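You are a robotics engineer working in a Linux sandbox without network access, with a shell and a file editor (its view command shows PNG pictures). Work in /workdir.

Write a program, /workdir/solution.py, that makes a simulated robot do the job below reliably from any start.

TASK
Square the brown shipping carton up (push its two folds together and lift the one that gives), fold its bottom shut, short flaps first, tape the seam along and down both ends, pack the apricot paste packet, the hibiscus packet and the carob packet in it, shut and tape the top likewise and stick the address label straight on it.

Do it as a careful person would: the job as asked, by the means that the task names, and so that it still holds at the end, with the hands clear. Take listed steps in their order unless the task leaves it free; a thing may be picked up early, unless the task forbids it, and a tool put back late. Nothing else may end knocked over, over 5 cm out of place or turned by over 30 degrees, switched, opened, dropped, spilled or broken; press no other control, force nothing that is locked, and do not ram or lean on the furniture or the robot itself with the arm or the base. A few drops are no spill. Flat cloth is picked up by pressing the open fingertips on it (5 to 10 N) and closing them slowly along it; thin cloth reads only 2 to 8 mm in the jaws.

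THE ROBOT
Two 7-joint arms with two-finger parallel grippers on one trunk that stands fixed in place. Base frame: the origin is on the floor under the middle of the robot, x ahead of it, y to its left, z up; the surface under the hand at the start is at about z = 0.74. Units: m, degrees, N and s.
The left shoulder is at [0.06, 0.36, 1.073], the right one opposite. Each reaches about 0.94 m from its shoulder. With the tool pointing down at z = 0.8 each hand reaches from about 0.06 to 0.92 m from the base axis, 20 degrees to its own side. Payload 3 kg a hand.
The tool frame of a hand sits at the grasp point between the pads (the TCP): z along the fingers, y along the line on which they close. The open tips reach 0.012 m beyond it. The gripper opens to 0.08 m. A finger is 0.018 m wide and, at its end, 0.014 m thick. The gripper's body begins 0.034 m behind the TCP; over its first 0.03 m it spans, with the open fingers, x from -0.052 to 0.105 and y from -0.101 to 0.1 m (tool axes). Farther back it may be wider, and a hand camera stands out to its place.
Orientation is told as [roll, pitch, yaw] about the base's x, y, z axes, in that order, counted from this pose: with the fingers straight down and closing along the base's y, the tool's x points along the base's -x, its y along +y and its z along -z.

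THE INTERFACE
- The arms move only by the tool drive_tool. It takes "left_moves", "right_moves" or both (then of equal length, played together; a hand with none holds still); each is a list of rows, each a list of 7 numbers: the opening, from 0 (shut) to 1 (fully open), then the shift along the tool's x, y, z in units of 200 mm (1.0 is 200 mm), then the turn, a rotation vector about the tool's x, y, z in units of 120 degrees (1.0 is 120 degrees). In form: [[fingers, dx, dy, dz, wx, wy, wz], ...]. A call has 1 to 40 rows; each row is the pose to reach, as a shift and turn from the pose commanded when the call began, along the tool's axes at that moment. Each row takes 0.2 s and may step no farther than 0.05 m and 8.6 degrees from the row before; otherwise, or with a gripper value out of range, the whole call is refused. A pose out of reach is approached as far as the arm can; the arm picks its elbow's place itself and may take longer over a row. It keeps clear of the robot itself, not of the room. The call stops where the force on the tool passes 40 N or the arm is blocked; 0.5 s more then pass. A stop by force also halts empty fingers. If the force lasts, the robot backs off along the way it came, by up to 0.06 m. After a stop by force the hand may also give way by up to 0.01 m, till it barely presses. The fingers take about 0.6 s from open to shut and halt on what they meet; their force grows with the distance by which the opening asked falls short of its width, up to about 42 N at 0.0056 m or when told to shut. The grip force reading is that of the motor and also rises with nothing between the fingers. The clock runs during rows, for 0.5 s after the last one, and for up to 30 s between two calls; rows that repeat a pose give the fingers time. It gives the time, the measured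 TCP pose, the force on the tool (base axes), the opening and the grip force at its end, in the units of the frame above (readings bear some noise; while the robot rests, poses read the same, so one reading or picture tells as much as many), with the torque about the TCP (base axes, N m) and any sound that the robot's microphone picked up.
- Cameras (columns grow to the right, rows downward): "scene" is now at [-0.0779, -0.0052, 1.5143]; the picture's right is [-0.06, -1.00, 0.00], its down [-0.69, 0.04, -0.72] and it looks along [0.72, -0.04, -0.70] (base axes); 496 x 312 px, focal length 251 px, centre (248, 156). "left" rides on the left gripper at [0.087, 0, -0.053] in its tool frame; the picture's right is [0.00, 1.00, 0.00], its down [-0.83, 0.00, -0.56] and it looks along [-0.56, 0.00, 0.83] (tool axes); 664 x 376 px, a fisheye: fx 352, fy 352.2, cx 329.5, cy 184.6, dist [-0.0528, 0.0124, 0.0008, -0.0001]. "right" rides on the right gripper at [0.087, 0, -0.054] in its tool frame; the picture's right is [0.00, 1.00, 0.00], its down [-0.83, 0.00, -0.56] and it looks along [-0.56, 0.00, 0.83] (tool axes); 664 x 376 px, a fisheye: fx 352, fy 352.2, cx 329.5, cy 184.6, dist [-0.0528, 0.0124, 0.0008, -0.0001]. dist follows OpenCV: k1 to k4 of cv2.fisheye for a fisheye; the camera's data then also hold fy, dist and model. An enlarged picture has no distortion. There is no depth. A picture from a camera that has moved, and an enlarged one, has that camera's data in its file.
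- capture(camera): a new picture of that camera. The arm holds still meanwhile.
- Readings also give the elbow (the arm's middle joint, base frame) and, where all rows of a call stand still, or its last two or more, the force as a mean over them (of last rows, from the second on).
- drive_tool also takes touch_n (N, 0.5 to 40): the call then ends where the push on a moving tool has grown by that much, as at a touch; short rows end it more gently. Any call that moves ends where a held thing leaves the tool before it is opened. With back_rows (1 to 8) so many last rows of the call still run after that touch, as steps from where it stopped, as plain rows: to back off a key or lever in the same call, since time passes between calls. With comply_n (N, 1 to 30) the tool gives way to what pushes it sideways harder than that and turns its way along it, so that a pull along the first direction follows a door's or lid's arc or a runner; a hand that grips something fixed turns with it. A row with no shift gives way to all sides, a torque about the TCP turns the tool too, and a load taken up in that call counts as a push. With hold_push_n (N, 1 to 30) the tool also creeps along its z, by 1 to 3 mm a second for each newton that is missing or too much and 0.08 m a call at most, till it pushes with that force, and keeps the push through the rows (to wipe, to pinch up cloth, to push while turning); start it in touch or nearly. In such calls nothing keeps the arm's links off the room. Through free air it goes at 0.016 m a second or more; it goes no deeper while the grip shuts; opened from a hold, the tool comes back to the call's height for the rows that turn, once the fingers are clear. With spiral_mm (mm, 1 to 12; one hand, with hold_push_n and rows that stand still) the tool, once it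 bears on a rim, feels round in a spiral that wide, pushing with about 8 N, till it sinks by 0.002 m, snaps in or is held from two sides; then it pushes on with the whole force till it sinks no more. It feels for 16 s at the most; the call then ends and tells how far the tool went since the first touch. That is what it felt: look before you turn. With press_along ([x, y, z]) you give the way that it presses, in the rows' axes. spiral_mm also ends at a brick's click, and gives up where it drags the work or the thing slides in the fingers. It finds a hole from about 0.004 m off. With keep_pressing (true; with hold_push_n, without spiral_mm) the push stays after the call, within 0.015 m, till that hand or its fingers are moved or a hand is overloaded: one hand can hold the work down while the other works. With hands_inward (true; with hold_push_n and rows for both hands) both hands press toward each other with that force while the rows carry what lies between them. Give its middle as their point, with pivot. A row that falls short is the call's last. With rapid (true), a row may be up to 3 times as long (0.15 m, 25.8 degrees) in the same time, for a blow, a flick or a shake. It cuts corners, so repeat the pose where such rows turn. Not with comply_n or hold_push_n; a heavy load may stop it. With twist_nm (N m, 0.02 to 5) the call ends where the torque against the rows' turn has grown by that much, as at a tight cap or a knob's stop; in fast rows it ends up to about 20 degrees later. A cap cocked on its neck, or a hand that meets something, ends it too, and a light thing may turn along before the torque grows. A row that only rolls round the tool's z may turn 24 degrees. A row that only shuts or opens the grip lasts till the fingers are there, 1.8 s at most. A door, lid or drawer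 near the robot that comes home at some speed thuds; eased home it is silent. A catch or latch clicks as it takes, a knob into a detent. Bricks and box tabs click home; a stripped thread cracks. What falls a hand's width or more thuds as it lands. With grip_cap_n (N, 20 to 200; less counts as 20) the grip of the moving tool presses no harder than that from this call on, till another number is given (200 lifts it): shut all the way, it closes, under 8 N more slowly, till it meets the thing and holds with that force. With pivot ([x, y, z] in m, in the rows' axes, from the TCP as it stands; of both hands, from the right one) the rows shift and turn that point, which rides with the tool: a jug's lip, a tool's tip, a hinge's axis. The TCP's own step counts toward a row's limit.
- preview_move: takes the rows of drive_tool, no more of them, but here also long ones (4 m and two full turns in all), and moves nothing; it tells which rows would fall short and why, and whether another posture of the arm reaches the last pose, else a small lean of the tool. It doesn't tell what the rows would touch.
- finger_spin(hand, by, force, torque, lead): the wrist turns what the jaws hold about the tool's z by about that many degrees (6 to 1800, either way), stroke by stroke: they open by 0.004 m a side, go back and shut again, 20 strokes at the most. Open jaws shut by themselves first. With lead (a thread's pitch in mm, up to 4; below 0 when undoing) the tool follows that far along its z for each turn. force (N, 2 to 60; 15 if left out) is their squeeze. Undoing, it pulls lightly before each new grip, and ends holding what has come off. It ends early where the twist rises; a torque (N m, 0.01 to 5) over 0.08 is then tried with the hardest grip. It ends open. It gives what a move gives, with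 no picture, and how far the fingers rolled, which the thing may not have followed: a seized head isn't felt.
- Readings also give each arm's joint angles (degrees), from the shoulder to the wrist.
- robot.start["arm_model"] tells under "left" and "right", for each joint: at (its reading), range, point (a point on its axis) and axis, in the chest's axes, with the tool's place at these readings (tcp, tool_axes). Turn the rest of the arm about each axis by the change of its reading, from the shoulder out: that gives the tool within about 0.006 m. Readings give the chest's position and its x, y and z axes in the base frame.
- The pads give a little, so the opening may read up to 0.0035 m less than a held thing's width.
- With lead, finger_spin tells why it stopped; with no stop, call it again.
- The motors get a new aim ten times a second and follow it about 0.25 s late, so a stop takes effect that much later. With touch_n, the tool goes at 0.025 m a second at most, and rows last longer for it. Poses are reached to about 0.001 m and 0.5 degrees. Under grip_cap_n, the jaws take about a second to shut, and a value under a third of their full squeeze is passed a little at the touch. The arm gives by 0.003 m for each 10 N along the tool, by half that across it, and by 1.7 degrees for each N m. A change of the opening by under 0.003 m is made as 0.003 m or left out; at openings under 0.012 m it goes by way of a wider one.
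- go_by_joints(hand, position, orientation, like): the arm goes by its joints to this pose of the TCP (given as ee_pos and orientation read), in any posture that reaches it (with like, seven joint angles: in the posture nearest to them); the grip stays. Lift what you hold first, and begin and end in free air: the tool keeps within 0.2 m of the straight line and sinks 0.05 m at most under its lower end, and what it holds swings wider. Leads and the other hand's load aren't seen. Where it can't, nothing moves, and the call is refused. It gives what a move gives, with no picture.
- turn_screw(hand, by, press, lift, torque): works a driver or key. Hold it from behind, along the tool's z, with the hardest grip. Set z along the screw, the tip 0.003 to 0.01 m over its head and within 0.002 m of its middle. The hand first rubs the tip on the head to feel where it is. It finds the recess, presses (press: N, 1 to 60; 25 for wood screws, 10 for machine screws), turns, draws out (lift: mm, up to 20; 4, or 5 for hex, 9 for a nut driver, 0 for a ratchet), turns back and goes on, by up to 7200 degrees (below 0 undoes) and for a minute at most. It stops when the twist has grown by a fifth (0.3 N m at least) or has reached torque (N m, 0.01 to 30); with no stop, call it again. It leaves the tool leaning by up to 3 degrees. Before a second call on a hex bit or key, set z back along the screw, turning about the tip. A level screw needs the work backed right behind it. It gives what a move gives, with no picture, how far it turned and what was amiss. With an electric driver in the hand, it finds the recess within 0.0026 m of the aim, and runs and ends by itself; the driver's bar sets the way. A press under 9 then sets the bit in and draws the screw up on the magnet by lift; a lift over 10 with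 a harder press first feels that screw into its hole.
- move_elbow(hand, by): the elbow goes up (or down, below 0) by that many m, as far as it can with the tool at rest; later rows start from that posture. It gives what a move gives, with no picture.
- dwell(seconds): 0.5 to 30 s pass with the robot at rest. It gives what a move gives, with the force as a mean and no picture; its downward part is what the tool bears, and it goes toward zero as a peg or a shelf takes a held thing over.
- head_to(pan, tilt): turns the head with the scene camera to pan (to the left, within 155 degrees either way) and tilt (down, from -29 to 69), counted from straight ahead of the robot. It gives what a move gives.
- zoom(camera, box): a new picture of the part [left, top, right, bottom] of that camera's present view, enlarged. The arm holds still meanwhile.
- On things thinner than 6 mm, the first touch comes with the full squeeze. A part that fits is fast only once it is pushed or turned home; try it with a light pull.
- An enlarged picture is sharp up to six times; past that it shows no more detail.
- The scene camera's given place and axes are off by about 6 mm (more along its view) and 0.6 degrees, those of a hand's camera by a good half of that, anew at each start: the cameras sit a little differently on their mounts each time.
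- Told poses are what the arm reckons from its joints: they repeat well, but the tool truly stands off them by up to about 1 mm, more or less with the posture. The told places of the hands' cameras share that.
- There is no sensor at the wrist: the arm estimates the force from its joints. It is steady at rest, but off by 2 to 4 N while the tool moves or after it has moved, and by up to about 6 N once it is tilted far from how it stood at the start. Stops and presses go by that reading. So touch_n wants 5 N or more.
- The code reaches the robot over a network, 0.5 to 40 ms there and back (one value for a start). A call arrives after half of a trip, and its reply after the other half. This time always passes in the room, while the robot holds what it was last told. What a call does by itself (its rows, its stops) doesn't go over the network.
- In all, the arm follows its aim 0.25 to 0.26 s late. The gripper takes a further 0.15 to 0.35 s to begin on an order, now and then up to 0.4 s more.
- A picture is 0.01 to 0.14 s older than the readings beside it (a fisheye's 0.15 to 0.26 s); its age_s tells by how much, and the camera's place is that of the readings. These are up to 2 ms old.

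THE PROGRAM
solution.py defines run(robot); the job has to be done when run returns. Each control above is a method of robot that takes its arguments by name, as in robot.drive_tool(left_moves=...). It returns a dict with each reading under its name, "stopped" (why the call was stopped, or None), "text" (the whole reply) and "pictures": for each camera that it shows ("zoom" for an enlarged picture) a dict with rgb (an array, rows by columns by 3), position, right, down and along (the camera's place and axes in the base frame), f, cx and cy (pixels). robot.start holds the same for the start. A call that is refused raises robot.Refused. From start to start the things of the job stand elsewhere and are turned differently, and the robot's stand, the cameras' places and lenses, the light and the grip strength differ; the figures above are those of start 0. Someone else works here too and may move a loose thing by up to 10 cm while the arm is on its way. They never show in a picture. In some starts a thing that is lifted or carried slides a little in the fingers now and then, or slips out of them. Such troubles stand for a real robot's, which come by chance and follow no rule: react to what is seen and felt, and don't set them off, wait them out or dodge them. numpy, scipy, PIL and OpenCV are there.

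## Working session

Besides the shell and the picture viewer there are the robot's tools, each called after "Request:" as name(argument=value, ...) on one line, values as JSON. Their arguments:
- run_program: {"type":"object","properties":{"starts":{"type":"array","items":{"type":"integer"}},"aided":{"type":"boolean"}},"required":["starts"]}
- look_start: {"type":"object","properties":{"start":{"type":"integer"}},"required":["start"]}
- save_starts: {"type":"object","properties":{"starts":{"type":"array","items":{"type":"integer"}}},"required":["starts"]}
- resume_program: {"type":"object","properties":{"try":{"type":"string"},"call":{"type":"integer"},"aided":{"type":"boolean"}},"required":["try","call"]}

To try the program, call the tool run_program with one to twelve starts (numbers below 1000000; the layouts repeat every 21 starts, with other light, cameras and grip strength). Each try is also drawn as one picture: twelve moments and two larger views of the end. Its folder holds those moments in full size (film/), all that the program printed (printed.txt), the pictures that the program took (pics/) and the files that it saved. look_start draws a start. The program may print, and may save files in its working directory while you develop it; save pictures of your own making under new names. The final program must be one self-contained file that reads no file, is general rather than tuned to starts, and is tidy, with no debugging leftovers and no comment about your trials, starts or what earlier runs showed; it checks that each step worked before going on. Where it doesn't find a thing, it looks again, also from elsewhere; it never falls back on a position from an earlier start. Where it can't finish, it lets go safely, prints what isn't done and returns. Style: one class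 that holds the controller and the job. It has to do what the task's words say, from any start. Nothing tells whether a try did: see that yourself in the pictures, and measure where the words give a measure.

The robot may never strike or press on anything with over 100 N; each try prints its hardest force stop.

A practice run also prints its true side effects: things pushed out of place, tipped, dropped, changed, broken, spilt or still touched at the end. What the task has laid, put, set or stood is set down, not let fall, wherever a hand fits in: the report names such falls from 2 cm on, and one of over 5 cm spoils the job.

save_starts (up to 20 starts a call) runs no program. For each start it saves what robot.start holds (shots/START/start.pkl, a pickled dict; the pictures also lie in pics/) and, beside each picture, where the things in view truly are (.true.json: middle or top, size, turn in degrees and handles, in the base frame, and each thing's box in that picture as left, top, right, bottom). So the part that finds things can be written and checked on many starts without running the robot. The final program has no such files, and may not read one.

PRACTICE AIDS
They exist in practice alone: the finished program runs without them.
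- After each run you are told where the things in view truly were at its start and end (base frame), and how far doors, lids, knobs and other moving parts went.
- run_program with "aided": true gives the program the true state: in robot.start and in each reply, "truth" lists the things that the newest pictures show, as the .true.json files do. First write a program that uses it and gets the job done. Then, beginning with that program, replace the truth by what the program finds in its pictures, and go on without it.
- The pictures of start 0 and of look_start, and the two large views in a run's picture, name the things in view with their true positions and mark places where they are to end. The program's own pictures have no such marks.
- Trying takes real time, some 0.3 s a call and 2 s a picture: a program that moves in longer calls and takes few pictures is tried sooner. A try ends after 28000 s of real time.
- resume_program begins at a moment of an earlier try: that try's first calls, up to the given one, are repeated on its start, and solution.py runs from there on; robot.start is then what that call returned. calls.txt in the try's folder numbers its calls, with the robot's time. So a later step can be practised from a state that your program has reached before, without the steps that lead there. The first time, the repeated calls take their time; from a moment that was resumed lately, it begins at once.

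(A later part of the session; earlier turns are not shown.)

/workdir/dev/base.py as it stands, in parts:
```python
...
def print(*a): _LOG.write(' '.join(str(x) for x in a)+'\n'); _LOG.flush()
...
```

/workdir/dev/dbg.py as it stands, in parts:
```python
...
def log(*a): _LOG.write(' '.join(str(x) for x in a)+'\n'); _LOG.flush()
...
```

```bash
cd /workdir && cat src/d_look.py && cat dev/dbg.py
```

```text
    # ---------------------------------------------------------------- looking

    def blind(self, camera):
        """Spheres round the parts of the robot that a camera may have in view, and round the gun while it is held."""
        parts = [carried(fingers(self.aim[hand][2]), *self.pose(hand)) + (0, 0, 0, 0.004) if hand == camera else
                 spheres(hand, self.reading(hand, "joint angles"), self.aim[hand][2]) + (0, 0, 0, 0.015) for hand in HANDS]
        if self.load == "tape gun":
            parts.append(carried(GUN_IN_HAND, *self.pose("left")) + (0, 0, 0, 0.012))
        return np.vstack(parts)

    def shoot(self, camera, corners=None):
        """A new picture with what is needed to chart it; that of the head is enlarged round the given corners."""
        if camera in HANDS:
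            self.wait(0.5)
            picture = self.robot.capture(camera=camera)["pictures"][camera]
        else:
            pixels = np.clip(project(self.head, corners), 0, self.head["rgb"].shape[1::-1])
            picture = self.robot.zoom(camera=camera, box=[int(v) for v in (*pixels.min(0), *pixels.max(0))])["pictures"]["zoom"]
            picture = {**picture, **{key: self.skew[0] @ picture[key] for key in ("position", "right", "down", "along")}}
            picture["position"] += self.skew[1]
        return picture, self.tint[camera], self.blind(camera), self.table

    def on_table(self, x, y):
        front, ahead = frame(*self.table)
        return 0 < (vec(x, y, 0) - front) @ ahead < WORK_DEPTH and abs((vec(x, y, 0) - front) @ left_of(ahead)) < TABLE_WIDTH / 2

    def find_table(self, shots):
        views = [chart(*shot, vec(0.8, 0, TABLE), 1.2, 0.01) for shot in shots]
        rows, columns = np.nonzero(sum(view["table"] for view in views) > 0.5)
        if len(rows) < 1000:
            raise RuntimeError("the table is not in view")
        middle = views[0]["corner"] + 0.01 * vec(np.median(columns), np.median(rows), 0)
        fits = [fit(views, table_model, (*(middle - 0.35 * heading(yaw))[:2], yaw), (0.08, 0.08, 10)) for yaw in range(-60, 61, 30)]
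        self.table = max(fits, key=lambda place: agreement(views, table_model(*place)))

    def choose_parks(self):
        """Finds each hand a place that is clear of the walls and of the head's view of the table's middle."""
        front, ahead = frame(*self.table)
        eye, middle = vec(*self.robot.start["pictures"]["scene"]["position"]), front + 0.2 * ahead + 0.05 * left_of(ahead) + 0.85 * Z
        view = np.array([(*(eye + (middle - eye) * f), 0.27 * f) for f in np.linspace(0.2, 1, 12)])
        for hand in HANDS:
            goals = [{hand: (SHOULDER[hand] + 0.42 * heading(bearing) + 0.05 * Z, leaning(ahead, 0, -1), 1.0)} for bearing in range(-60, 61, 5)]
            sweeps = [self.sweep(hand, [goal]) for goal in goals]
            costs = [cost + max(0, -gap(balls[4:], view)) / 0.01 + np.linalg.norm(goal[hand][0] - middle) for (cost, balls), goal in zip(sweeps, goals)]
            self.parks[hand] = goals[np.argmin(costs)][hand]
        self.robot.head_to(pan=yaw_of(middle - eye), tilt=42)
        self.head = self.robot.capture(camera="scene")["pictures"]["scene"]

    def spot(self, name, shot, centre, span, pitch):
        """How like a thing the best match in one picture is, and its place. A good match where it was seen last counts first."""
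        model, colour, size, height = THINGS[name]
        views = [chart(*shot, flat(centre) + (TABLE + height) * Z, span, pitch)]
        fits = [fit(views, model, self.places[name])] if name in self.places else []
        if not fits or likeness(views, model(*fits[0])) < 0.45:
            fits += search(views, model, colour, size, self.on_table)
        return max(((likeness(views, model(*place)), place) for place in fits if abs(place - centre)[:2].max() < span - 0.04),
                   key=lambda match: match[0], default=(-1, None))

    def survey(self, *names):
        """Looks for things from the parking places and, while one is missing, from along the table's edge."""
        front, ahead = frame(*self.table)
        self.park()
        shots = [self.shoot(hand) for hand in HANDS] + [self.shoot("scene", block(*self.table, (0.25, 0, 0.05), (0.25, 0.62, 0.05)))]
        viewpoints = [("left", 0.33), ("right", -0.3), ("left", 0.05), ("right", -0.05)]
        while True:
            for name in list(names):
                sightings = [self.spot(name, shot, front + 0.23 * ahead, 0.65, 0.003) for shot in shots]
                best, place = max(sightings, key=lambda sighting: sighting[0])
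                if best > LIKE:
                    alike = [other for like, other in sightings if like > 0.7 * best and math.dist(other[:2], place[:2]) < 0.03]
                    self.places[name] = vec(*np.mean(alike, 0)[:2], place[2])
                    names = [other for other in names if other != name]
            if not names:
                return
            if not viewpoints:
                raise RuntimeError("not found: " + ", ".join(names))
            hand, side = viewpoints.pop(0)
            R = leaning(ahead, 0, -1)
            self.swing_to(hand, self.hover(hand, front + 0.08 * ahead + side * left_of(ahead), R, 1.1), R)
            shots = [self.shoot(hand)]
            self.park(hand)

    def see_carton(self, model, *guesses):
        """The carton's place and shape in the head's picture, near one of the guesses or wherever it has got to."""
        x, y, yaw, *shape = guesses[0]
        shot = self.shoot("scene", block(x, y, 0, (0, 0, 0.12), (0.24, 0.28, 0.12)))
        views = [chart(*shot, vec(x, y, TABLE + 0.08), 0.36, 0.0016, blur=1.5)]
        fits = [fit(views, model, guess) for guess in guesses]
        if max(likeness(views, model(*values)) for values in fits) < 0.5:
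            fits += search(views, model, "brown", 0.2, self.on_table, yaw + vec(-24, -12, 0, 12, 24), shape)
        values = max(fits, key=lambda values: agreement(views, model(*values)))
        if likeness(views, model(*values)) < 0.3:
            raise RuntimeError("the carton does not have the shape that it should")
        return values

    def see_flat(self, *guesses):
        self.park()
        self.places["carton"] = self.see_carton(flat_model, *guesses)
        return self.places["carton"]

    def measure_box(self, place, short, long):
        """Measures the standing carton; the arguments tell where it is expected and how its flaps are bent."""
        values = self.see_carton(box_model(self.rim), (*place, short, long))
        self.box, self.bends = values[:3], values[3:]

    def see_box(self, place, short, long):
        self.park()
        self.measure_box(place, short, long)

    def see_label(self, model, place, height):
        """How like a model the head's picture is round a place, and the place that fits best."""
        shot = self.shoot("scene", block(*place, (0, 0, height), (0.14, 0.14, 0.04)))
        views = [chart(*shot, vec(*place[:2], TABLE + height), 0.15, 0.0012, blur=1.5)]
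        found = fit(views, model, place, (0.005, 0.005, 3))
        return likeness(views, model(*found)), found

    def measure_flat(self):
        """Measures the flat carton from two opposite sides, so that a hand camera's errors cancel, and sets the head right by it."""
        self.skew = np.eye(3), np.zeros(3)
        before = self.see_flat(self.places["carton"])
        centre = frame(*before)[0]
        hand = min(HANDS, key=lambda hand: np.linalg.norm(centre - SHOULDER[hand]))
        out = unit(flat(centre - SHOULDER[hand]))
        fits, slots = [], 0
        for d in (left_of(out), -left_of(out)):
            self.approach({hand: (centre - 0.08 * out - 0.11 * d + 1.02 * Z, leaning(d, 0, -1), 1.0)}, height=1.02)
            views = [chart(*self.shoot(hand), centre + (TABLE + 0.01) * Z, 0.3, 0.0012, blur=2)]
            fits.append(fit(views, flat_model, before))
            slots += agreement(views, slots_model(*fits[-1])) - agreement(views, slots_model(*fits[-1] + 180 * Z))
        after = self.see_flat(before)
        if math.dist(before[:2], after[:2]) > 0.012 or math.dist(fits[0][:2], fits[1][:2]) > 0.025:
            raise RuntimeError("the carton has moved")
        seen, true = self.see_carton(flat_model, (*after, 0)), np.mean(fits, 0)
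        spin = turn(Z, true[2] - seen[2])
        self.skew = spin, flat(true) - spin @ flat(seen) - Z * seen[3] / 1000
        self.places["carton"] = true + 180 * (slots < 0) * Z

    def reach_for(self, name, grasps, jaws):
        """Brings a hand close to a thing, looking at it from there until it is where it was thought; gives the easiest grasp."""
        for _ in range(4):
            place = self.places[name]
            choice = np.argmin([self.trouble(*way, without=name) for way in grasps(place)])
            way = grasps(place)[choice]
            (hand,) = way[0]
            self.approach(moved(way[0], 0.04 * Z, 0.04, jaws), *way)
            like, found = self.spot(name, self.shoot(hand), place, 0.22, 0.0012)
            if like > LIKE:
                found[2] = place[2] + wrap(found[2] - place[2], 180 if name in PACKETS else 360)
                self.places[name] = found
                if near(found, place, 0.02, 12):
                    return grasps(found)[choice]
            else:
                self.survey(name)
        raise RuntimeError(f"the {name} was not where it had been seen")


# ---- development helpers
import sys, pickle, copy, traceback
_LOG=open('log.txt','w')
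def log(*a): _LOG.write(' '.join(str(x) for x in a)+'\n'); _LOG.flush()
def truth(out): return {t['name'].replace('brown shipping carton','C').strip():t for t in out.get('truth',[])}
def fmt(a,k=1,n=0): return '['+' '.join('%.*f'%(n,x*k) for x in a)+']'
def where():
    f=sys._getframe(); names=[]
    while f:
        n=f.f_code.co_name
        if n not in ('where','f','<module>','<listcomp>','<genexpr>','<lambda>','<dictcomp>','run','drive','move'): names.append(n)
        if n=='drive': break
        f=f.f_back
    return '.'.join(names[::-1])
def true_place(T,name):
    k={'carton':'C','label':'address label','tape gun':'red tape gun'}.get(name,name)
    if k not in T: return None
    c=vec(*T[k]['centre']); y=T[k]['yaw']; a=heading(y)
    if name=='carton': c=c+0.07*a
    if name=='label': y+=90
    if name=='tape gun': c=c+0.037*a+0.006*left_of(a)
    return vec(c[0],c[1],y)
class Spy:
    def __init__(s,r): s.r=r; s.start=r.start; s.Refused=r.Refused; s.n=0; s.T=truth(r.start)
    def __getattr__(s,name):
        def f(**kw):
            s.n+=1
            try: o=getattr(s.r,name)(**kw)
            except s.Refused as e: log('#%d'%s.n,where(),name,'REFUSED',str(e)[:200]); raise
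            s.T.update(truth(o)); T=truth(o); line='#%d t%.0f %s %s'%(s.n,o.get('time',-1),where(),name[:2])
            for h in HANDS:
                if h+'_moves' in kw or kw.get('hand')==h: line+=' | %s%s F%s T%s o%.1f q%s'%(h[0].upper(),fmt(o[h+'_ee_pos'],1000),fmt(o[h+'_wrist_force']),fmt(o[h+'_torque'],1,2),1000*o[h+'_opening'],fmt(o[h+'_joint angles']))
            line+=' || '+' '.join('%s=%.0f'%(''.join(w[0] for w in n.split()[1:]),t['now']) for n,t in sorted(T.items()) if 'now' in t and abs(t['now'])>1.5 and 'back wall' not in n)
            if 'C' in T: line+=' C%s y%.0f t%s'%(fmt(T['C']['centre'],1000),T['C']['yaw'],T['C']['tilt'])
            if 'left_opening' in o and o['left_grip_force']>8 and o['left_opening']>0.01:
                Rh=Rotation.from_euler('xyz',o['left_orientation'],degrees=True).as_matrix()@TOOL_DOWN
                for n,t in T.items():
                    d=Rh.T@(vec(*t.get('centre',(0,0,0)))-o['left_ee_pos'])
                    if (n=='red tape gun' and np.linalg.norm(d)<0.12) or (n.endswith('packet') and np.linalg.norm(d)<0.04): line+=' HELD '+n[:5]+fmt(d,1000)+'g%.0f'%o['left_grip_force']
            log(line)
            note=[l[:200] for l in o['text'].split('\n') if name in('drive_tool','go_by_joints','dwell') and not l.startswith(('left_','right_','time','chest','head','truth','left joints','right joints','stops so far','hardest press'))]
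            if note: log('   NOTE',s.n,note)
            return o
        return f
class Dev(Job):
    def __init__(s,robot): super().__init__(Spy(robot)); s.k=0; s.dump=[]
    def shoot(s,camera,corners=None):
        shot=super().shoot(camera,corners); s.k+=1
        pickle.dump({'n':s.robot.n,'camera':camera,'where':where(),'tint':shot[1],'blind':shot[2],'skew':s.skew,'T':s.robot.T,'table':s.table,'places':dict(s.places),'rim':s.rim,'box':s.box,'bends':s.bends},open('shot%03d.pkl'%s.robot.n,'wb')); return shot
    def spot(s,name,shot,centre,span,pitch):
        like,p=super().spot(name,shot,centre,span,pitch); t=true_place(s.robot.T,name)
        log('   SPOT',name,'%.2f'%like,p is not None and fmt(p*(1000,1000,1)),'err',None if t is None or p is None else fmt((*1000*(p-t)[:2],wrap(p[2]-t[2],180)))); return like,p
    def see_carton(s,model,*guess):
        global likeness
        keep=likeness
        def spy(*a): s.like=keep(*a); return s.like
        likeness=spy
        try: v=super().see_carton(model,*guess)
        finally: likeness=keep
        T=s.robot.T; t=None
        if 'C' in T:
            c=flat(T['C']['centre']); u=heading(T['C']['yaw']); n=left_of(u)
            t=c+0.07*u if model is flat_model else c+u*(0.07-run_in(v[3])) if model is tube_model else c+n*0.0718*np.sign(n@(flat(v[:3])-c))
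        log('   SEE',model.__name__,'%.2f'%s.like,fmt(v[:2],1000),fmt(v[2:]),'err',t is not None and fmt((*1000*(v[:2]-t[:2]),wrap(v[2]-T['C']['yaw'],180)),1,1)); return v
    def see_label(s,model,place,height):
        like,p=super().see_label(model,place,height); t=true_place(s.robot.T,'label')
        log('   LABEL',model.__name__,'%.2f'%like,'off',fmt((p-place)*(1000,1000,1),1,1),'true off',t is not None and fmt((*1000*(t-place)[:2],wrap(t[2]-place[2],180)),1,1)); return like,p
    def measure_flat(s):
        super().measure_flat(); t=true_place(s.robot.T,'carton'); p=s.places['carton']
        log('   FLAT',fmt(p*(1000,1000,1)),'skew',fmt(s.skew[1]+s.skew[0]@flat(p)-flat(p),1000,1),'%.1f'%yaw_of(s.skew[0][:,0]),'err',t is not None and fmt((*1000*(p-t)[:2],wrap(p[2]-t[2])),1,1))
    def best_place(s,costs,yaws):
        p=super().best_place(costs,yaws); log('   PLAN',costs.__name__,fmt(p*(1000,1000,1)),fmt(costs(p),1,1)); return p
    KEEP=('homes','aim','tint','places','parks','load','table','head','bench','berth','dock','box','bends','skew','rim','taped')
    def back_off(s):
        try: super().back_off()
        except Exception as e: log('BACKOFF FAILED',repr(e)); raise
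    def drive(s,first=0,last=99,tries=2):
        class Stop(Exception): pass
        def wrapped(k,what,step):
            n=[0]
            def f():
                if not n[0]: pickle.dump({'n':s.robot.n,'time':s.state['time'],**{a:copy.deepcopy(getattr(s,a)) for a in s.KEEP}},open('state%02d.pkl'%k,'wb'))
                n[0]+=1; log('STEP',k,what,'at call',s.robot.n,'t=%.0f'%s.state['time'])
                try: step()
                except (RuntimeError,s.robot.Refused) as e:
                    log('FAILED',k,repr(e),'|',' < '.join('%s:%d'%(f.name,f.lineno) for f in traceback.extract_tb(e.__traceback__)[::-1]))
                    if n[0]>=tries: print('GAVE UP',k,what,e); raise Stop
                    raise
            return what,f
        steps=[wrapped(k,*x) for k,x in list(enumerate(s.steps()))[first:last]]; s.steps=lambda:list(steps)
        try: s.work(); log('DONE t=%.0f'%s.state['time'])
        except Stop: pass
```

```bash
cd /workdir && cat src/a_see.py; cat dev/t51.py dev/t52.py dev/t56.py dev/t54.py dev/ed.py dev/sum.sh dev/lg.sh
```

```text
TABLE, TABLE_WIDTH, TABLE_DEPTH, WORK_DEPTH = 0.74, 1.25, 0.85, 0.46
HALF_LONG, HALF_WIDE, WALL, FLAP, BOARD = 0.105, 0.07, 0.101, 0.07, 0.0035
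HALF_FLAT, HALF_TUBE = HALF_LONG + HALF_WIDE, WALL / 2 + FLAP
LABEL_LONG, LABEL_WIDE, FEEDER, TRAY = 0.114, 0.076, 0.075, 0.004
CUBE = np.array([(x, y, z) for x in (-1, 1) for y in (-1, 1) for z in (-1, 1)], float)

# Colours as log(red / green), log(blue / green) and log(brightness), each counted from the table's own.
PALETTE = {"table": [(0, 0, 0), (0, -0.02, -0.6)],
           "grey": [(0.15, 0.08, -0.15), (0.15, 0.07, 0.5)],
           "dark": [(0.09, 0.15, -0.75), (0.12, 0.05, -1.4)],
           "brown": [(0.36, -0.26, -0.1), (0.5, -0.5, -0.2), (0.48, -0.3, -0.8)],
           "orange": [(0.64, -1.1, -0.4), (0.62, -0.85, -0.45)],
           "red": [(1.35, -0.1, -0.6), (1.0, 0.12, -0.5)]}


def project(picture, points):
    d = points - picture["position"]
    x, y, z = d @ picture["right"], d @ picture["down"], d @ picture["along"]
    scale = 1 / np.maximum(z, 1e-3)
    if picture.get("model") == "fisheye":
        r = np.hypot(x, y) + 1e-9
        angle = np.arctan2(r, z)
        scale = angle * np.polyval([*picture["dist"][::-1], 1], angle ** 2) / r
    return np.stack([picture["cx"] + picture["f"] * x * scale, picture["cy"] + picture.get("fy", picture["f"]) * y * scale], -1)


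def tints(rgb):
    logs = np.log(cv2.GaussianBlur(rgb.astype(np.float32), (0, 0), 0.9) + 5)
    return np.dstack([logs[..., 0] - logs[..., 1], logs[..., 2] - logs[..., 1], logs.mean(2)])


def table_tint(picture):
    """The table is the largest greenish surface in view."""
    pixels = tints(picture["rgb"]).reshape(-1, 3)
    pixels = pixels[(pixels[:, 2] > 3.6) & (pixels[:, 1] < 0.15)]
    tint = np.median(pixels[pixels[:, 0] < np.percentile(pixels[:, 0], 4)], 0)
    for _ in range(4):
        tint = np.median(pixels[np.hypot(*(pixels - tint)[:, :2].T) < 0.07], 0)
    return tint


def chart(picture, tint, blind, table, centre, span, pitch, blur=0.1):
    """A picture redrawn on the level plane through centre: for each colour +1 where it shows, -1 where another does,
    and 0 where nothing is seen, the spheres in blind are in the way or the view passes in front of the table."""
    steps, eye = np.arange(-span, span, pitch), np.asarray(picture["position"])
    points = centre + steps[None, :, None] * X + steps[:, None, None] * Y
    pixels = project(picture, points).astype(np.float32)
    seen = cv2.remap(np.ones(picture["rgb"].shape[:2], np.float32), pixels, None, cv2.INTER_NEAREST)
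    rays = (points - eye) / np.linalg.norm(points - eye, axis=2, keepdims=True)
    for *ball, radius in blind:
        seen[rays @ (ball - eye) > math.sqrt(max(1e-6, (ball - eye) @ (ball - eye) - radius ** 2))] = 0
    if table is not None:
        seen[(eye + rays * (TABLE - eye[2]) / rays[..., 2:] - table) @ heading(table[2]) < -0.01] = 0
    shades = cv2.remap(tints(picture["rgb"]), pixels, None, cv2.INTER_LINEAR) - np.float32(tint)
    apart = {colour: np.min([np.linalg.norm((shades - np.float32(sample)) * np.float32((1, 1, 0.3)), axis=2)
                             for sample in samples], 0) for colour, samples in PALETTE.items()}
    best, second = np.sort(list(apart.values()), 0)[:2]
    view = {colour: seen * cv2.GaussianBlur(np.tanh((np.where(d > best, best, second) - d) / 0.06), (0, 0), blur) for colour, d in apart.items()}
    view["pale"] = -np.maximum(view["dark"], view["table"])
    view["card"] = np.maximum(view["brown"], view["orange"])
    view["blank"] = -np.maximum(view["card"], view["table"])
    view["table"] = np.maximum(view["table"], -0.1)
    view["crack"] = seen * np.maximum(0, cv2.GaussianBlur(shades[..., 2], (0, 0), 0.006 / pitch) - shades[..., 2])
    return {"eye": eye, "corner": centre - (span, span, 0), "pitch": pitch, "seen": seen, **view}


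def stencils(view, parts):
    """For each colour the pixels of a chart that convex parts (colour, corners) cover; later parts hide earlier ones."""
    canvas, colours = np.zeros(view["seen"].shape, np.uint8), list(dict(parts))
    for colour, corners in parts:
        rays = corners - view["eye"]
        cast = view["eye"] - view["corner"] + rays * ((view["corner"][2] - view["eye"][2]) / rays[:, 2:])
        outline = cv2.convexHull(np.round(cast[:, :2] * 16 / view["pitch"]).astype(np.int32))
        cv2.fillConvexPoly(canvas, outline, 1 + colours.index(colour), shift=4)
    return {colour: (canvas == 1 + k).view(np.uint8) for k, colour in enumerate(colours)}


def agreement(views, parts):
    """The area over which the charts show the parts' colours, less that over which they show others."""
    return sum(cv2.mean(view[colour], mask)[0] * cv2.countNonZero(mask) * view["pitch"] ** 2
               for view in views for colour, mask in stencils(view, parts).items())


def likeness(views, parts):
    """1 where the parts show in their colours and those end at their edges, 0 or less where they don't show."""
    score = seen = whole = 0
    for view in views:
        rim = np.ones((1 + 2 * round(0.01 / view["pitch"]),) * 2, np.uint8)
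        for colour, mask in stencils(view, parts).items():
            inside, around = mask > 0, cv2.dilate(mask, rim) > mask
            score += view[colour][inside].sum() - (view[colour] + view["seen"])[around].sum() * inside.sum() / max(1, around.sum())
            seen += view["seen"][inside].sum()
            whole += inside.sum() / len(views)
    return score / max(seen, 0.6 * whole, 1)


def descend(cost, guess, steps, tries=400):
    """The values near a guess at which a cost is least."""
    steps = np.asarray(steps, float)
    for scale in (1, 0.4):
        simplex = np.vstack([guess, guess + scale * np.diag(steps)]) / steps
        guess = steps * minimize(lambda values: cost(*values * steps), simplex[0], method="Nelder-Mead",
                                 options={"initial_simplex": simplex, "xatol": 0.02, "fatol": 1e9, "maxfev": tries}).x
    return guess


def fit(views, model, guess, steps=(0.01, 0.01, 5, 12, 12)):
    return descend(lambda *values: -agreement(views, model(*values)), vec(*guess), steps[:len(guess)])


def search(views, model, colour, size, allowed, yaws=range(0, 360, 10), extra=()):
    """Fits of a model to the likeliest patches of a colour that are about size across; allowed(x, y) tells where."""
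    def turned(x, y, *_):
        return max(((x, y, yaw, *extra) for yaw in yaws), key=lambda seed: agreement(views, model(*seed)))

    pitch, corner = views[0]["pitch"], views[0]["corner"]
    patches = np.maximum(sum(view[colour] for view in views) / np.maximum(1, sum(view["seen"] for view in views)), 0)
    patches = cv2.GaussianBlur(patches, (0, 0), size / pitch / 3) - cv2.GaussianBlur(patches, (0, 0), size / pitch)
    rows, columns = np.nonzero((patches == cv2.dilate(patches, np.ones((9, 9)))) & (patches > 0.03))
    peaks = [corner[:2] + pitch * vec(columns[k], rows[k]) for k in np.argsort(-patches[rows, columns])]
    seeds = [turned(*peak) for peak in [peak for peak in peaks if allowed(*peak)][:8]]
    seeds.sort(key=lambda seed: -likeness(views, model(*seed)))
    return [fit(views, model, turned(*fit(views, model, seed))) for seed in seeds[:3]]


def block(x, y, yaw, middle, half):
    """Corners of a block whose middle is given in the frame that stands on the table at x, y, turned by yaw."""
    return vec(x, y, TABLE) + (CUBE * half + middle) @ turn(Z, yaw).T


def outline(place, half):
    """Points round a rectangle just over the table, as spheres of no size."""
    corners = block(*place, (0, 0, 0.01), (*half, 0))[[0, 2, 6, 4]]
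    return np.vstack([beads(a, b, 15, 0) for a, b in zip(corners, np.roll(corners, 1, 0))])


def disc(x, y, radius, low, high):
    return np.array([(x + radius * cos(a), y + radius * sin(a), TABLE + z) for a in range(0, 360, 20) for z in (low, high)])


def table_model(x, y, yaw):
    """x, y: the middle of the front edge; yaw: from there to the back."""
    return [("table", block(x, y, yaw, (TABLE_DEPTH / 2, 0, -0.01), (TABLE_DEPTH / 2, TABLE_WIDTH / 2, 0.01)))]


def flat_model(x, y, yaw, raised_mm=0.0):
    return [("brown", block(x, y, yaw, (0, 0, 0.006 + raised_mm / 1000), (*half, 0.006)))
            for half in ((HALF_FLAT, WALL / 2), (HALF_FLAT - 0.005, HALF_TUBE - 0.001))]


def slots_model(x, y, yaw):
    """The slots between the upper layer's flaps: they lie nearer to the fold that stays on the table."""
    return [("crack", block(x, y, yaw, (HALF_WIDE - HALF_LONG, side * 0.085, 0.011), (0.007, 0.03, 0))) for side in (-1, 1)]


def run_in(angle):
    """How far the fold that stays down is pushed along the table while the short walls rise by angle."""
    return min(0.08, 2 * HALF_WIDE * (1 - cos(angle)))


def tube_model(x, y, yaw, angle):
    """x, y, yaw: the place of the flat carton from which the tube would have been raised."""
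    angle = min(angle, 120)
    bottom = block(x, y, yaw, (run_in(angle) - HALF_WIDE, 0, 0), (HALF_LONG + 0.002, HALF_TUBE - 0.001, 0))
    return [("brown", np.vstack([bottom, bottom + 2 * HALF_WIDE * (heading(yaw) * cos(angle) + Z * sin(angle)) + 2 * BOARD * Z]))]


def box_model(rim):
    """The carton standing up to rim, its short and long flaps bent inwards from upright by so many degrees."""
    def model(x, y, yaw, short, long):
        half_height = (rim - TABLE) / 2
        parts = [block(x, y, yaw, (0, 0, half_height), (HALF_LONG + BOARD, HALF_WIDE + BOARD, half_height))]
        for side in range(4):
            half, width, bend = (HALF_WIDE, HALF_LONG, long) if side % 2 else (HALF_LONG, HALF_WIDE, short)
            out = heading(yaw + 90 * side)
            up = Z * cos(bend) - out * sin(bend)
            parts.append(vec(x, y, rim) + out * (half + BOARD / 2) + up * FLAP / 2
                         + CUBE @ [up * FLAP / 2, left_of(out) * width, np.cross(up, left_of(out)) * BOARD / 2])
        return [("card", part) for part in parts]
    return model


def gun_model(x, y, yaw):
    """x, y: the middle of the roll; yaw: from the handle to the head."""
    return [("red", block(x, y, yaw, (-0.126, -0.022, 0.029), (0.064, 0.011, 0.015))),
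            ("orange", disc(x, y, 0.053, 0.005, 0.053)), ("red", disc(x, y, 0.036, 0.056, 0.058))]


def label_model(x, y, yaw):
    """x, y: the middle of the label; yaw: from its free end to the feeder's back."""
    return [("dark", block(x, y, yaw, (0.028, 0, FEEDER / 2), (0.052, 0.056, FEEDER / 2))),
            ("pale", block(x, y, yaw, (0.003, 0, FEEDER), (LABEL_LONG / 2 + 0.003, LABEL_WIDE / 2 + 0.002, 0)))]


def stuck_label_model(x, y, yaw):
    return [("blank", block(x, y, yaw, (0, 0, WALL + BOARD), (LABEL_LONG / 2, LABEL_WIDE / 2, 0)))]


def packet_model(colour, length, width, height):
    return lambda x, y, yaw: [(colour, block(x, y, yaw, (0, 0, TRAY + height / 2), (length / 2, width / 2, height / 2)))]


LIKE = 0.25

PACKETS = {"apricot paste packet": ("orange", 0.112, 0.052, 0.03), "hibiscus packet": ("red", 0.1, 0.052, 0.04),
           "carob packet": ("brown", 0.09, 0.05, 0.036)}

# For each thing its model and the colour, size and height of the patch that gives it away.
THINGS = {"carton": (flat_model, "brown", 0.25, 0.01), "label": (label_model, "grey", 0.08, FEEDER), "tape gun": (gun_model, "red", 0.07, 0.058),
          **{name: (packet_model(colour, *size), colour, 0.06, size[2]) for name, (colour, *size) in PACKETS.items()}}

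# The blocks that things take up.
BULK = {"label": [(0.028, 0, 0, 0.057, 0.06, FEEDER), (0, 0, FEEDER, 0.057, 0.042, 0)], "tray": [(0, 0, 0, 0.135, 0.075, 0.012)],
        "tape gun": [(0.03, -0.008, 0, 0.087, 0.062, 0.058), (-0.12, -0.022, 0, 0.07, 0.011, 0.044)],
        **{name: [(0, 0, 0, length / 2, width / 2, TRAY + height)] for name, (_, length, width, height) in PACKETS.items()}}
exec(open('/workdir/dev/t50.py').read().split('\nif __name__')[0])
ims=[]
for s in map(int,sys.argv[2:]):
    j=setup(s); t0=time.time(); j.bench=j.best_place(j.bench_cost,(90,105,75,120)); j.berth=j.best_place(j.berth_cost,(90,105,75,120)); j.dock=j.best_place(j.dock_cost,(25,10,40)); sq=j.best_place(j.squaring_cost,range(-120,-44,15)); f=lambda p,c:'(%.3f %.3f %.0f)'%tuple(p)+'+'.join('%.0f'%x for x in c(p))
    t1=time.time(); r=j.route(j.places['carton'],sq); t2=time.time()
    print(s,'flat',f(j.places['carton'],j.squaring_cost),'->',f(sq,j.squaring_cost),j.folder(sq)[1],'B',f(j.bench,j.bench_cost),'P',f(j.berth,j.berth_cost),'D',f(j.dock,j.dock_cost),'route %.1f'%max(j.crowding(outline(p,(HALF_FLAT,HALF_TUBE)),0.005) for p in r),'%.0fs %.0fs'%(t1-t0,t2-t1),flush=True)
    im,rect,arrow=canvas(j,340)
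    for p in r: rect(p,(HALF_FLAT,HALF_TUBE),(200,220,230))
    rect(sq,(HALF_FLAT,HALF_TUBE),(0,100,160)); arrow(sq,(0,100,160))
    for p,c in((j.bench,(200,0,0)),(j.berth,(200,0,200)),(j.dock,(0,160,0))): rect(p,(.108,.073),c); arrow(p,c)
    cv2.putText(im,str(s),(5,20),0,0.6,(0,0,0),2); cv2.imwrite('/workdir/tmp/plan%02d.png'%s,im)
exec(open('/workdir/dev/t50.py').read().split('\nif __name__')[0])
def room(j,way):
    o=[]
    for h in way[0]:
        c,tr=j.course(h,[g for g in way if h in g]); best=(9,)
        for k,(g,q) in enumerate(zip([g for g in way if h in g],tr)):
            b=spheres(h,q,g[h][2]) if q is not None else carried(PALM,*g[h][:2])
            for n,p in j.places.items():
                for part in BULK.get(n,()): best=min(best,(clearances(b,vec(*p,*part)[None])[0],n[:5],k))
        o.append('%s %.1f %.0fmm %s@%d'%(h[0],c,1000*best[0],*best[1:]))
    return ' | '.join(o)
if __name__=='__main__':
  for s,B,Q in((9,vec(.695,.021,90),vec(.662,-.041,-119)),(2,vec(.673,-.032,103),vec(.649,-.086,-120))):
    j=setup(s); j.bench=B
    for name,shape,st in(('boxup',BOX_UP,B),('tube',TUBE_UP,vec(*Q[:2],Q[2]+180))):
        for tilt in(35,42,50): print(s,name,tilt,room(j,[tumbling(st,B,shape,tilt,f,0.015) for f in(0,.25,.5,.75,1)]))
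    print('fold',room(j,[folding(Q,-1,0,-.014),folding(Q,-1,60,0)]))
exec(open('/workdir/dev/t52.py').read().split('\nif __name__')[0])
def restore(run,k):
    j=setup(int(run.split('start')[1])%21); j.__dict__.update(pickle.load(open('/workdir/runs/%s/state%02d.pkl'%(run,k),'rb'))); return j
np.set_printoptions(precision=3,suppress=True,linewidth=200)
exec(open('/workdir/dev/t53.py').read().split('\nif __name__')[0])
def name(k): return 'upper' if k<4 else 'elbow' if k<6 else 'fore' if k<9 else 'wrist' if k<11 else 'bow' if k<14 else 'palm' if k<19 else 'neck' if k<23 else 'cam' if k<25 else 'knob' if k<26 else 'fing'
def gap2(a,b):
    d=np.linalg.norm(a[:,None,:3]-b[:,:3],axis=2)-a[:,3:]-b[:,3]; i,k=np.unravel_index(d.argmin(),d.shape); return d.min()*1000,i,k
def states(run):
    Q={}; O={'left':1,'right':1}
    for l in open('/workdir/runs/%s/log.txt'%run):
        m=re.match(r'#(\d+) \S+ (\S+)',l)
        if not m: continue
        hs=re.findall(r'\| ([LR])\[[^]]*\].*? o([-\d.]+) q\[([^]]*)\]',l)
        for h,o,q in hs: h=dict(L='left',R='right')[h]; Q[h]=vec(*map(float,q.split())); O[h]=float(o)/80
        if hs and len(Q)==2: yield int(m[1]),m[2].replace('work.attempt.',''),dict(Q),dict(O),'HELD red' in l or ('tape' in m[2] and 0.2<O['left']<0.35)
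if __name__=='__main__':
  for run in sys.argv[2:]:
    o=[]
    for n,w,Q,O,gun in states(run):
        L,R=(spheres(h,Q[h],O[h]) for h in HANDS); g,i,k=gap2(L[:26],R[:26]); s=''
        if g<float(sys.argv[1]) and 'tape' in w: s+=' %.0f %s-%s'%(g,name(i),name(k))
        if gun:
            g,i,k=gap2(carried(GUN_IN_HAND,*forward('left',Q['left'])),R)
            if g<float(sys.argv[1])-15: s+=' G%.0f %d-%s'%(g,i,name(k))
        if s: o.append('%d %s%s'%(n,w.split('.')[-1],s))
    print(run,'; '.join(o))
def sub(p,a,b):
    p='/workdir/'+p; s=open(p).read(); assert s.count(a)==1,(p,a,s.count(a)); open(p,'w').write(s.replace(a,b))
def redef(p,name,new):
    """replace a def (method or function) by new text"""
    import re
    p='/workdir/'+p; s=open(p).read(); m=re.search(r'^( *)def %s\(.*?(?=^\n+(?:\1)?\S|\Z)'%name,s,re.S|re.M)
    L=s.split('\n'); i=s[:m.start()].count('\n'); ind=len(m.group(1)); j=i+1
    while j<len(L) and (not L[j].strip() or len(L[j])-len(L[j].lstrip())>ind): j+=1
    while not L[j-1].strip(): j-=1
    open(p,'w').write('\n'.join(L[:i]+(new.strip('\n').split('\n') if new else [])+L[j+(not new):]))
#!/bin/bash
# sum.sh run-prefix [pattern] [width]
for d in /workdir/runs/$1*; do echo "== $(basename $d)"; grep -h "${2:-FAILED\|NOTE\|DONE}" $d/log.txt | sed "s/, 'hardest press[^']*'//; s/; the commanded pose is now the measured one//; s/ < f:.*//; s/RuntimeError//; s/, approached as far as the arm can//; s/ (1 is at the shoulder)//; s/ (the readings are from after the stop)//" | grep -v "heard\|\['hardest press" | cut -c1-${3:-200} | head -${N:-14}; done
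#!/bin/bash
# lg.sh run from to : calls from..to without pictures and free moves (A=1 all), joint angles with Q=1, torques with T=1, flaps with P=1
awk -v a=$2 -v b=${3:-9999} '/^#/{n=substr($1,2)+0} n>=a && n<=b' /workdir/runs/$1/log.txt | grep -v " dw ||.*shoot\|shoot.* dw\| ca ||\| zo ||" | if [ -z "$A" ]; then grep -v "^#.*\(swing_to\|rise\) "; else cat; fi | sed 's/see_carton.see_carton/see/; s/^\(\S*\) t[0-9]* \(work.\)\?attempt\./\1 /; s/back_off.back_off/BACK/; s/ dr |//; s/[lrfb]bf=90 //g; s/[lr]w=8[789] //g; s/ t90//; s/; the commanded pose is now the measured one//; s/ (the readings are from after the stop)//; s/, approached as far as the arm can//' | if [ -z "$Q" ]; then sed 's/ q\[[^]]*\]//g'; else cat; fi | if [ -z "$T" ]; then sed 's/ T\[[^]]*\]//g'; else cat; fi | if [ -z "$P" ]; then sed 's/[a-z]*=-\?[0-9]* //g'; else cat; fi | cut -c1-${W:-200}
```

```bash
cd /workdir && cp -r src old/src_066 && cat dev/t50.py | head -40 && python3 - <<'E'
import re,glob,collections
mx=collections.defaultdict(list)
for f in glob.glob('runs/06[2-6]*/log.txt'):
    for l in open(f):
        m=re.match(r'#(\d+) \S+ (\S+)',l)
        if not m: continue
        w=m[2].replace('work.','').replace('attempt.','').split('.')[0]
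        for h,q in re.findall(r'\| ([LR])\[[^]]*\].*? q\[([^]]*)\]',l):
            mx[w,h].append(float(q.split()[5]))
import numpy as np
for k,v in sorted(mx.items()): print(k,len(v),np.percentile(v,[50,90,100]))
E
```

```text
exec(open('/workdir/dev/t21.py').read().split('\nif __name__')[0])
def canvas(j,S=420):
    front,ahead=frame(*j.table); side=left_of(ahead)
    im=np.full((int(0.75*S),int(1.25*S),3),255,np.uint8)
    def px(p): p=flat(p)-front; return (int((0.625-p@side)*S),int((0.55-p@ahead)*S))
    def poly(c,col,w=1): cv2.polylines(im,[np.array([px(p) for p in c])],True,col,w,cv2.LINE_AA)
    def rect(place,half,col,mid=(0,0),w=1): poly(block(*place,(*mid,0),(*half,0))[[0,2,6,4]],col,w)
    rect(j.table,(0.23,0.625),(0,120,0),(0.23,0))
    for n,p in j.places.items():
        for b in BULK.get(n,()): rect(p,b[3:5],(0,0,200) if n!='label' else (60,60,60),b[:2])
    for h in HANDS: cv2.circle(im,px(SHOULDER[h]),int(0.8*S),(220,220,220),1)
    def arrow(place,col): c,u=frame(*place); cv2.arrowedLine(im,px(c),px(c+0.06*u),col,1,cv2.LINE_AA)
    return im,rect,arrow
if __name__=='__main__':
    ims=[]
    for s in range(21):
        j=setup(s); im,rect,arrow=canvas(j,340); rect(j.places['carton'],(HALF_FLAT,HALF_TUBE),(0,100,160)); arrow(j.places['carton'],(0,100,160)); cv2.putText(im,str(s),(5,20),0,0.6,(0,0,0),2); ims.append(im)
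    ims+=[ims[0]*0]*3
    cv2.imwrite('/workdir/tmp/lay.png',np.vstack([np.hstack(ims[k:k+4]) for k in range(0,24,4)]))
('back_off', 'L') 204 [ 52.5  92.  160. ]
('back_off', 'R') 99 [ 65.   72.2 113. ]
('find_carton', 'L') 24 [66.5 68.  68. ]
('find_carton', 'R') 24 [67. 68. 68.]
('fold_long_flaps', 'L') 337 [ 59.  73. 101.]
('fold_long_flaps', 'R') 223 [ 68.   81.8 124. ]
('fold_short_flaps', 'L') 161 [64. 74. 86.]
('fold_short_flaps', 'R') 158 [54. 68. 74.]
('measure_flat', 'L') 40 [54. 68. 69.]
('measure_flat', 'R') 60 [65. 69. 72.]
('open_long_flaps', 'L') 58 [60. 69. 72.]
('open_long_flaps', 'R') 66 [60.5 68.  69. ]
('open_short_flaps', 'L') 98 [60. 69. 80.]
('open_short_flaps', 'R') 97 [59. 68. 77.]
('pack', 'L') 428 [ 49.  82. 105.]
('peel_label', 'R') 22 [30. 68. 68.]
('square_up', 'L') 379 [ 63.  79. 102.]
('square_up', 'R') 349 [ 59.  74. 104.]
('stand_up', 'L') 113 [ 72.  111.4 134. ]
('stand_up', 'R') 111 [ 68. 102. 116.]
('stick_label', 'L') 8 [68. 69. 69.]
('stick_label', 'R') 154 [50. 70. 87.]
('tape', 'L') 957 [ 66. 118. 166.]
('tape', 'R') 395 [36. 68. 77.]
('turn_over', 'L') 143 [ 80.  119.8 138. ]
('turn_over', 'R') 141 [ 68. 101. 116.]
```

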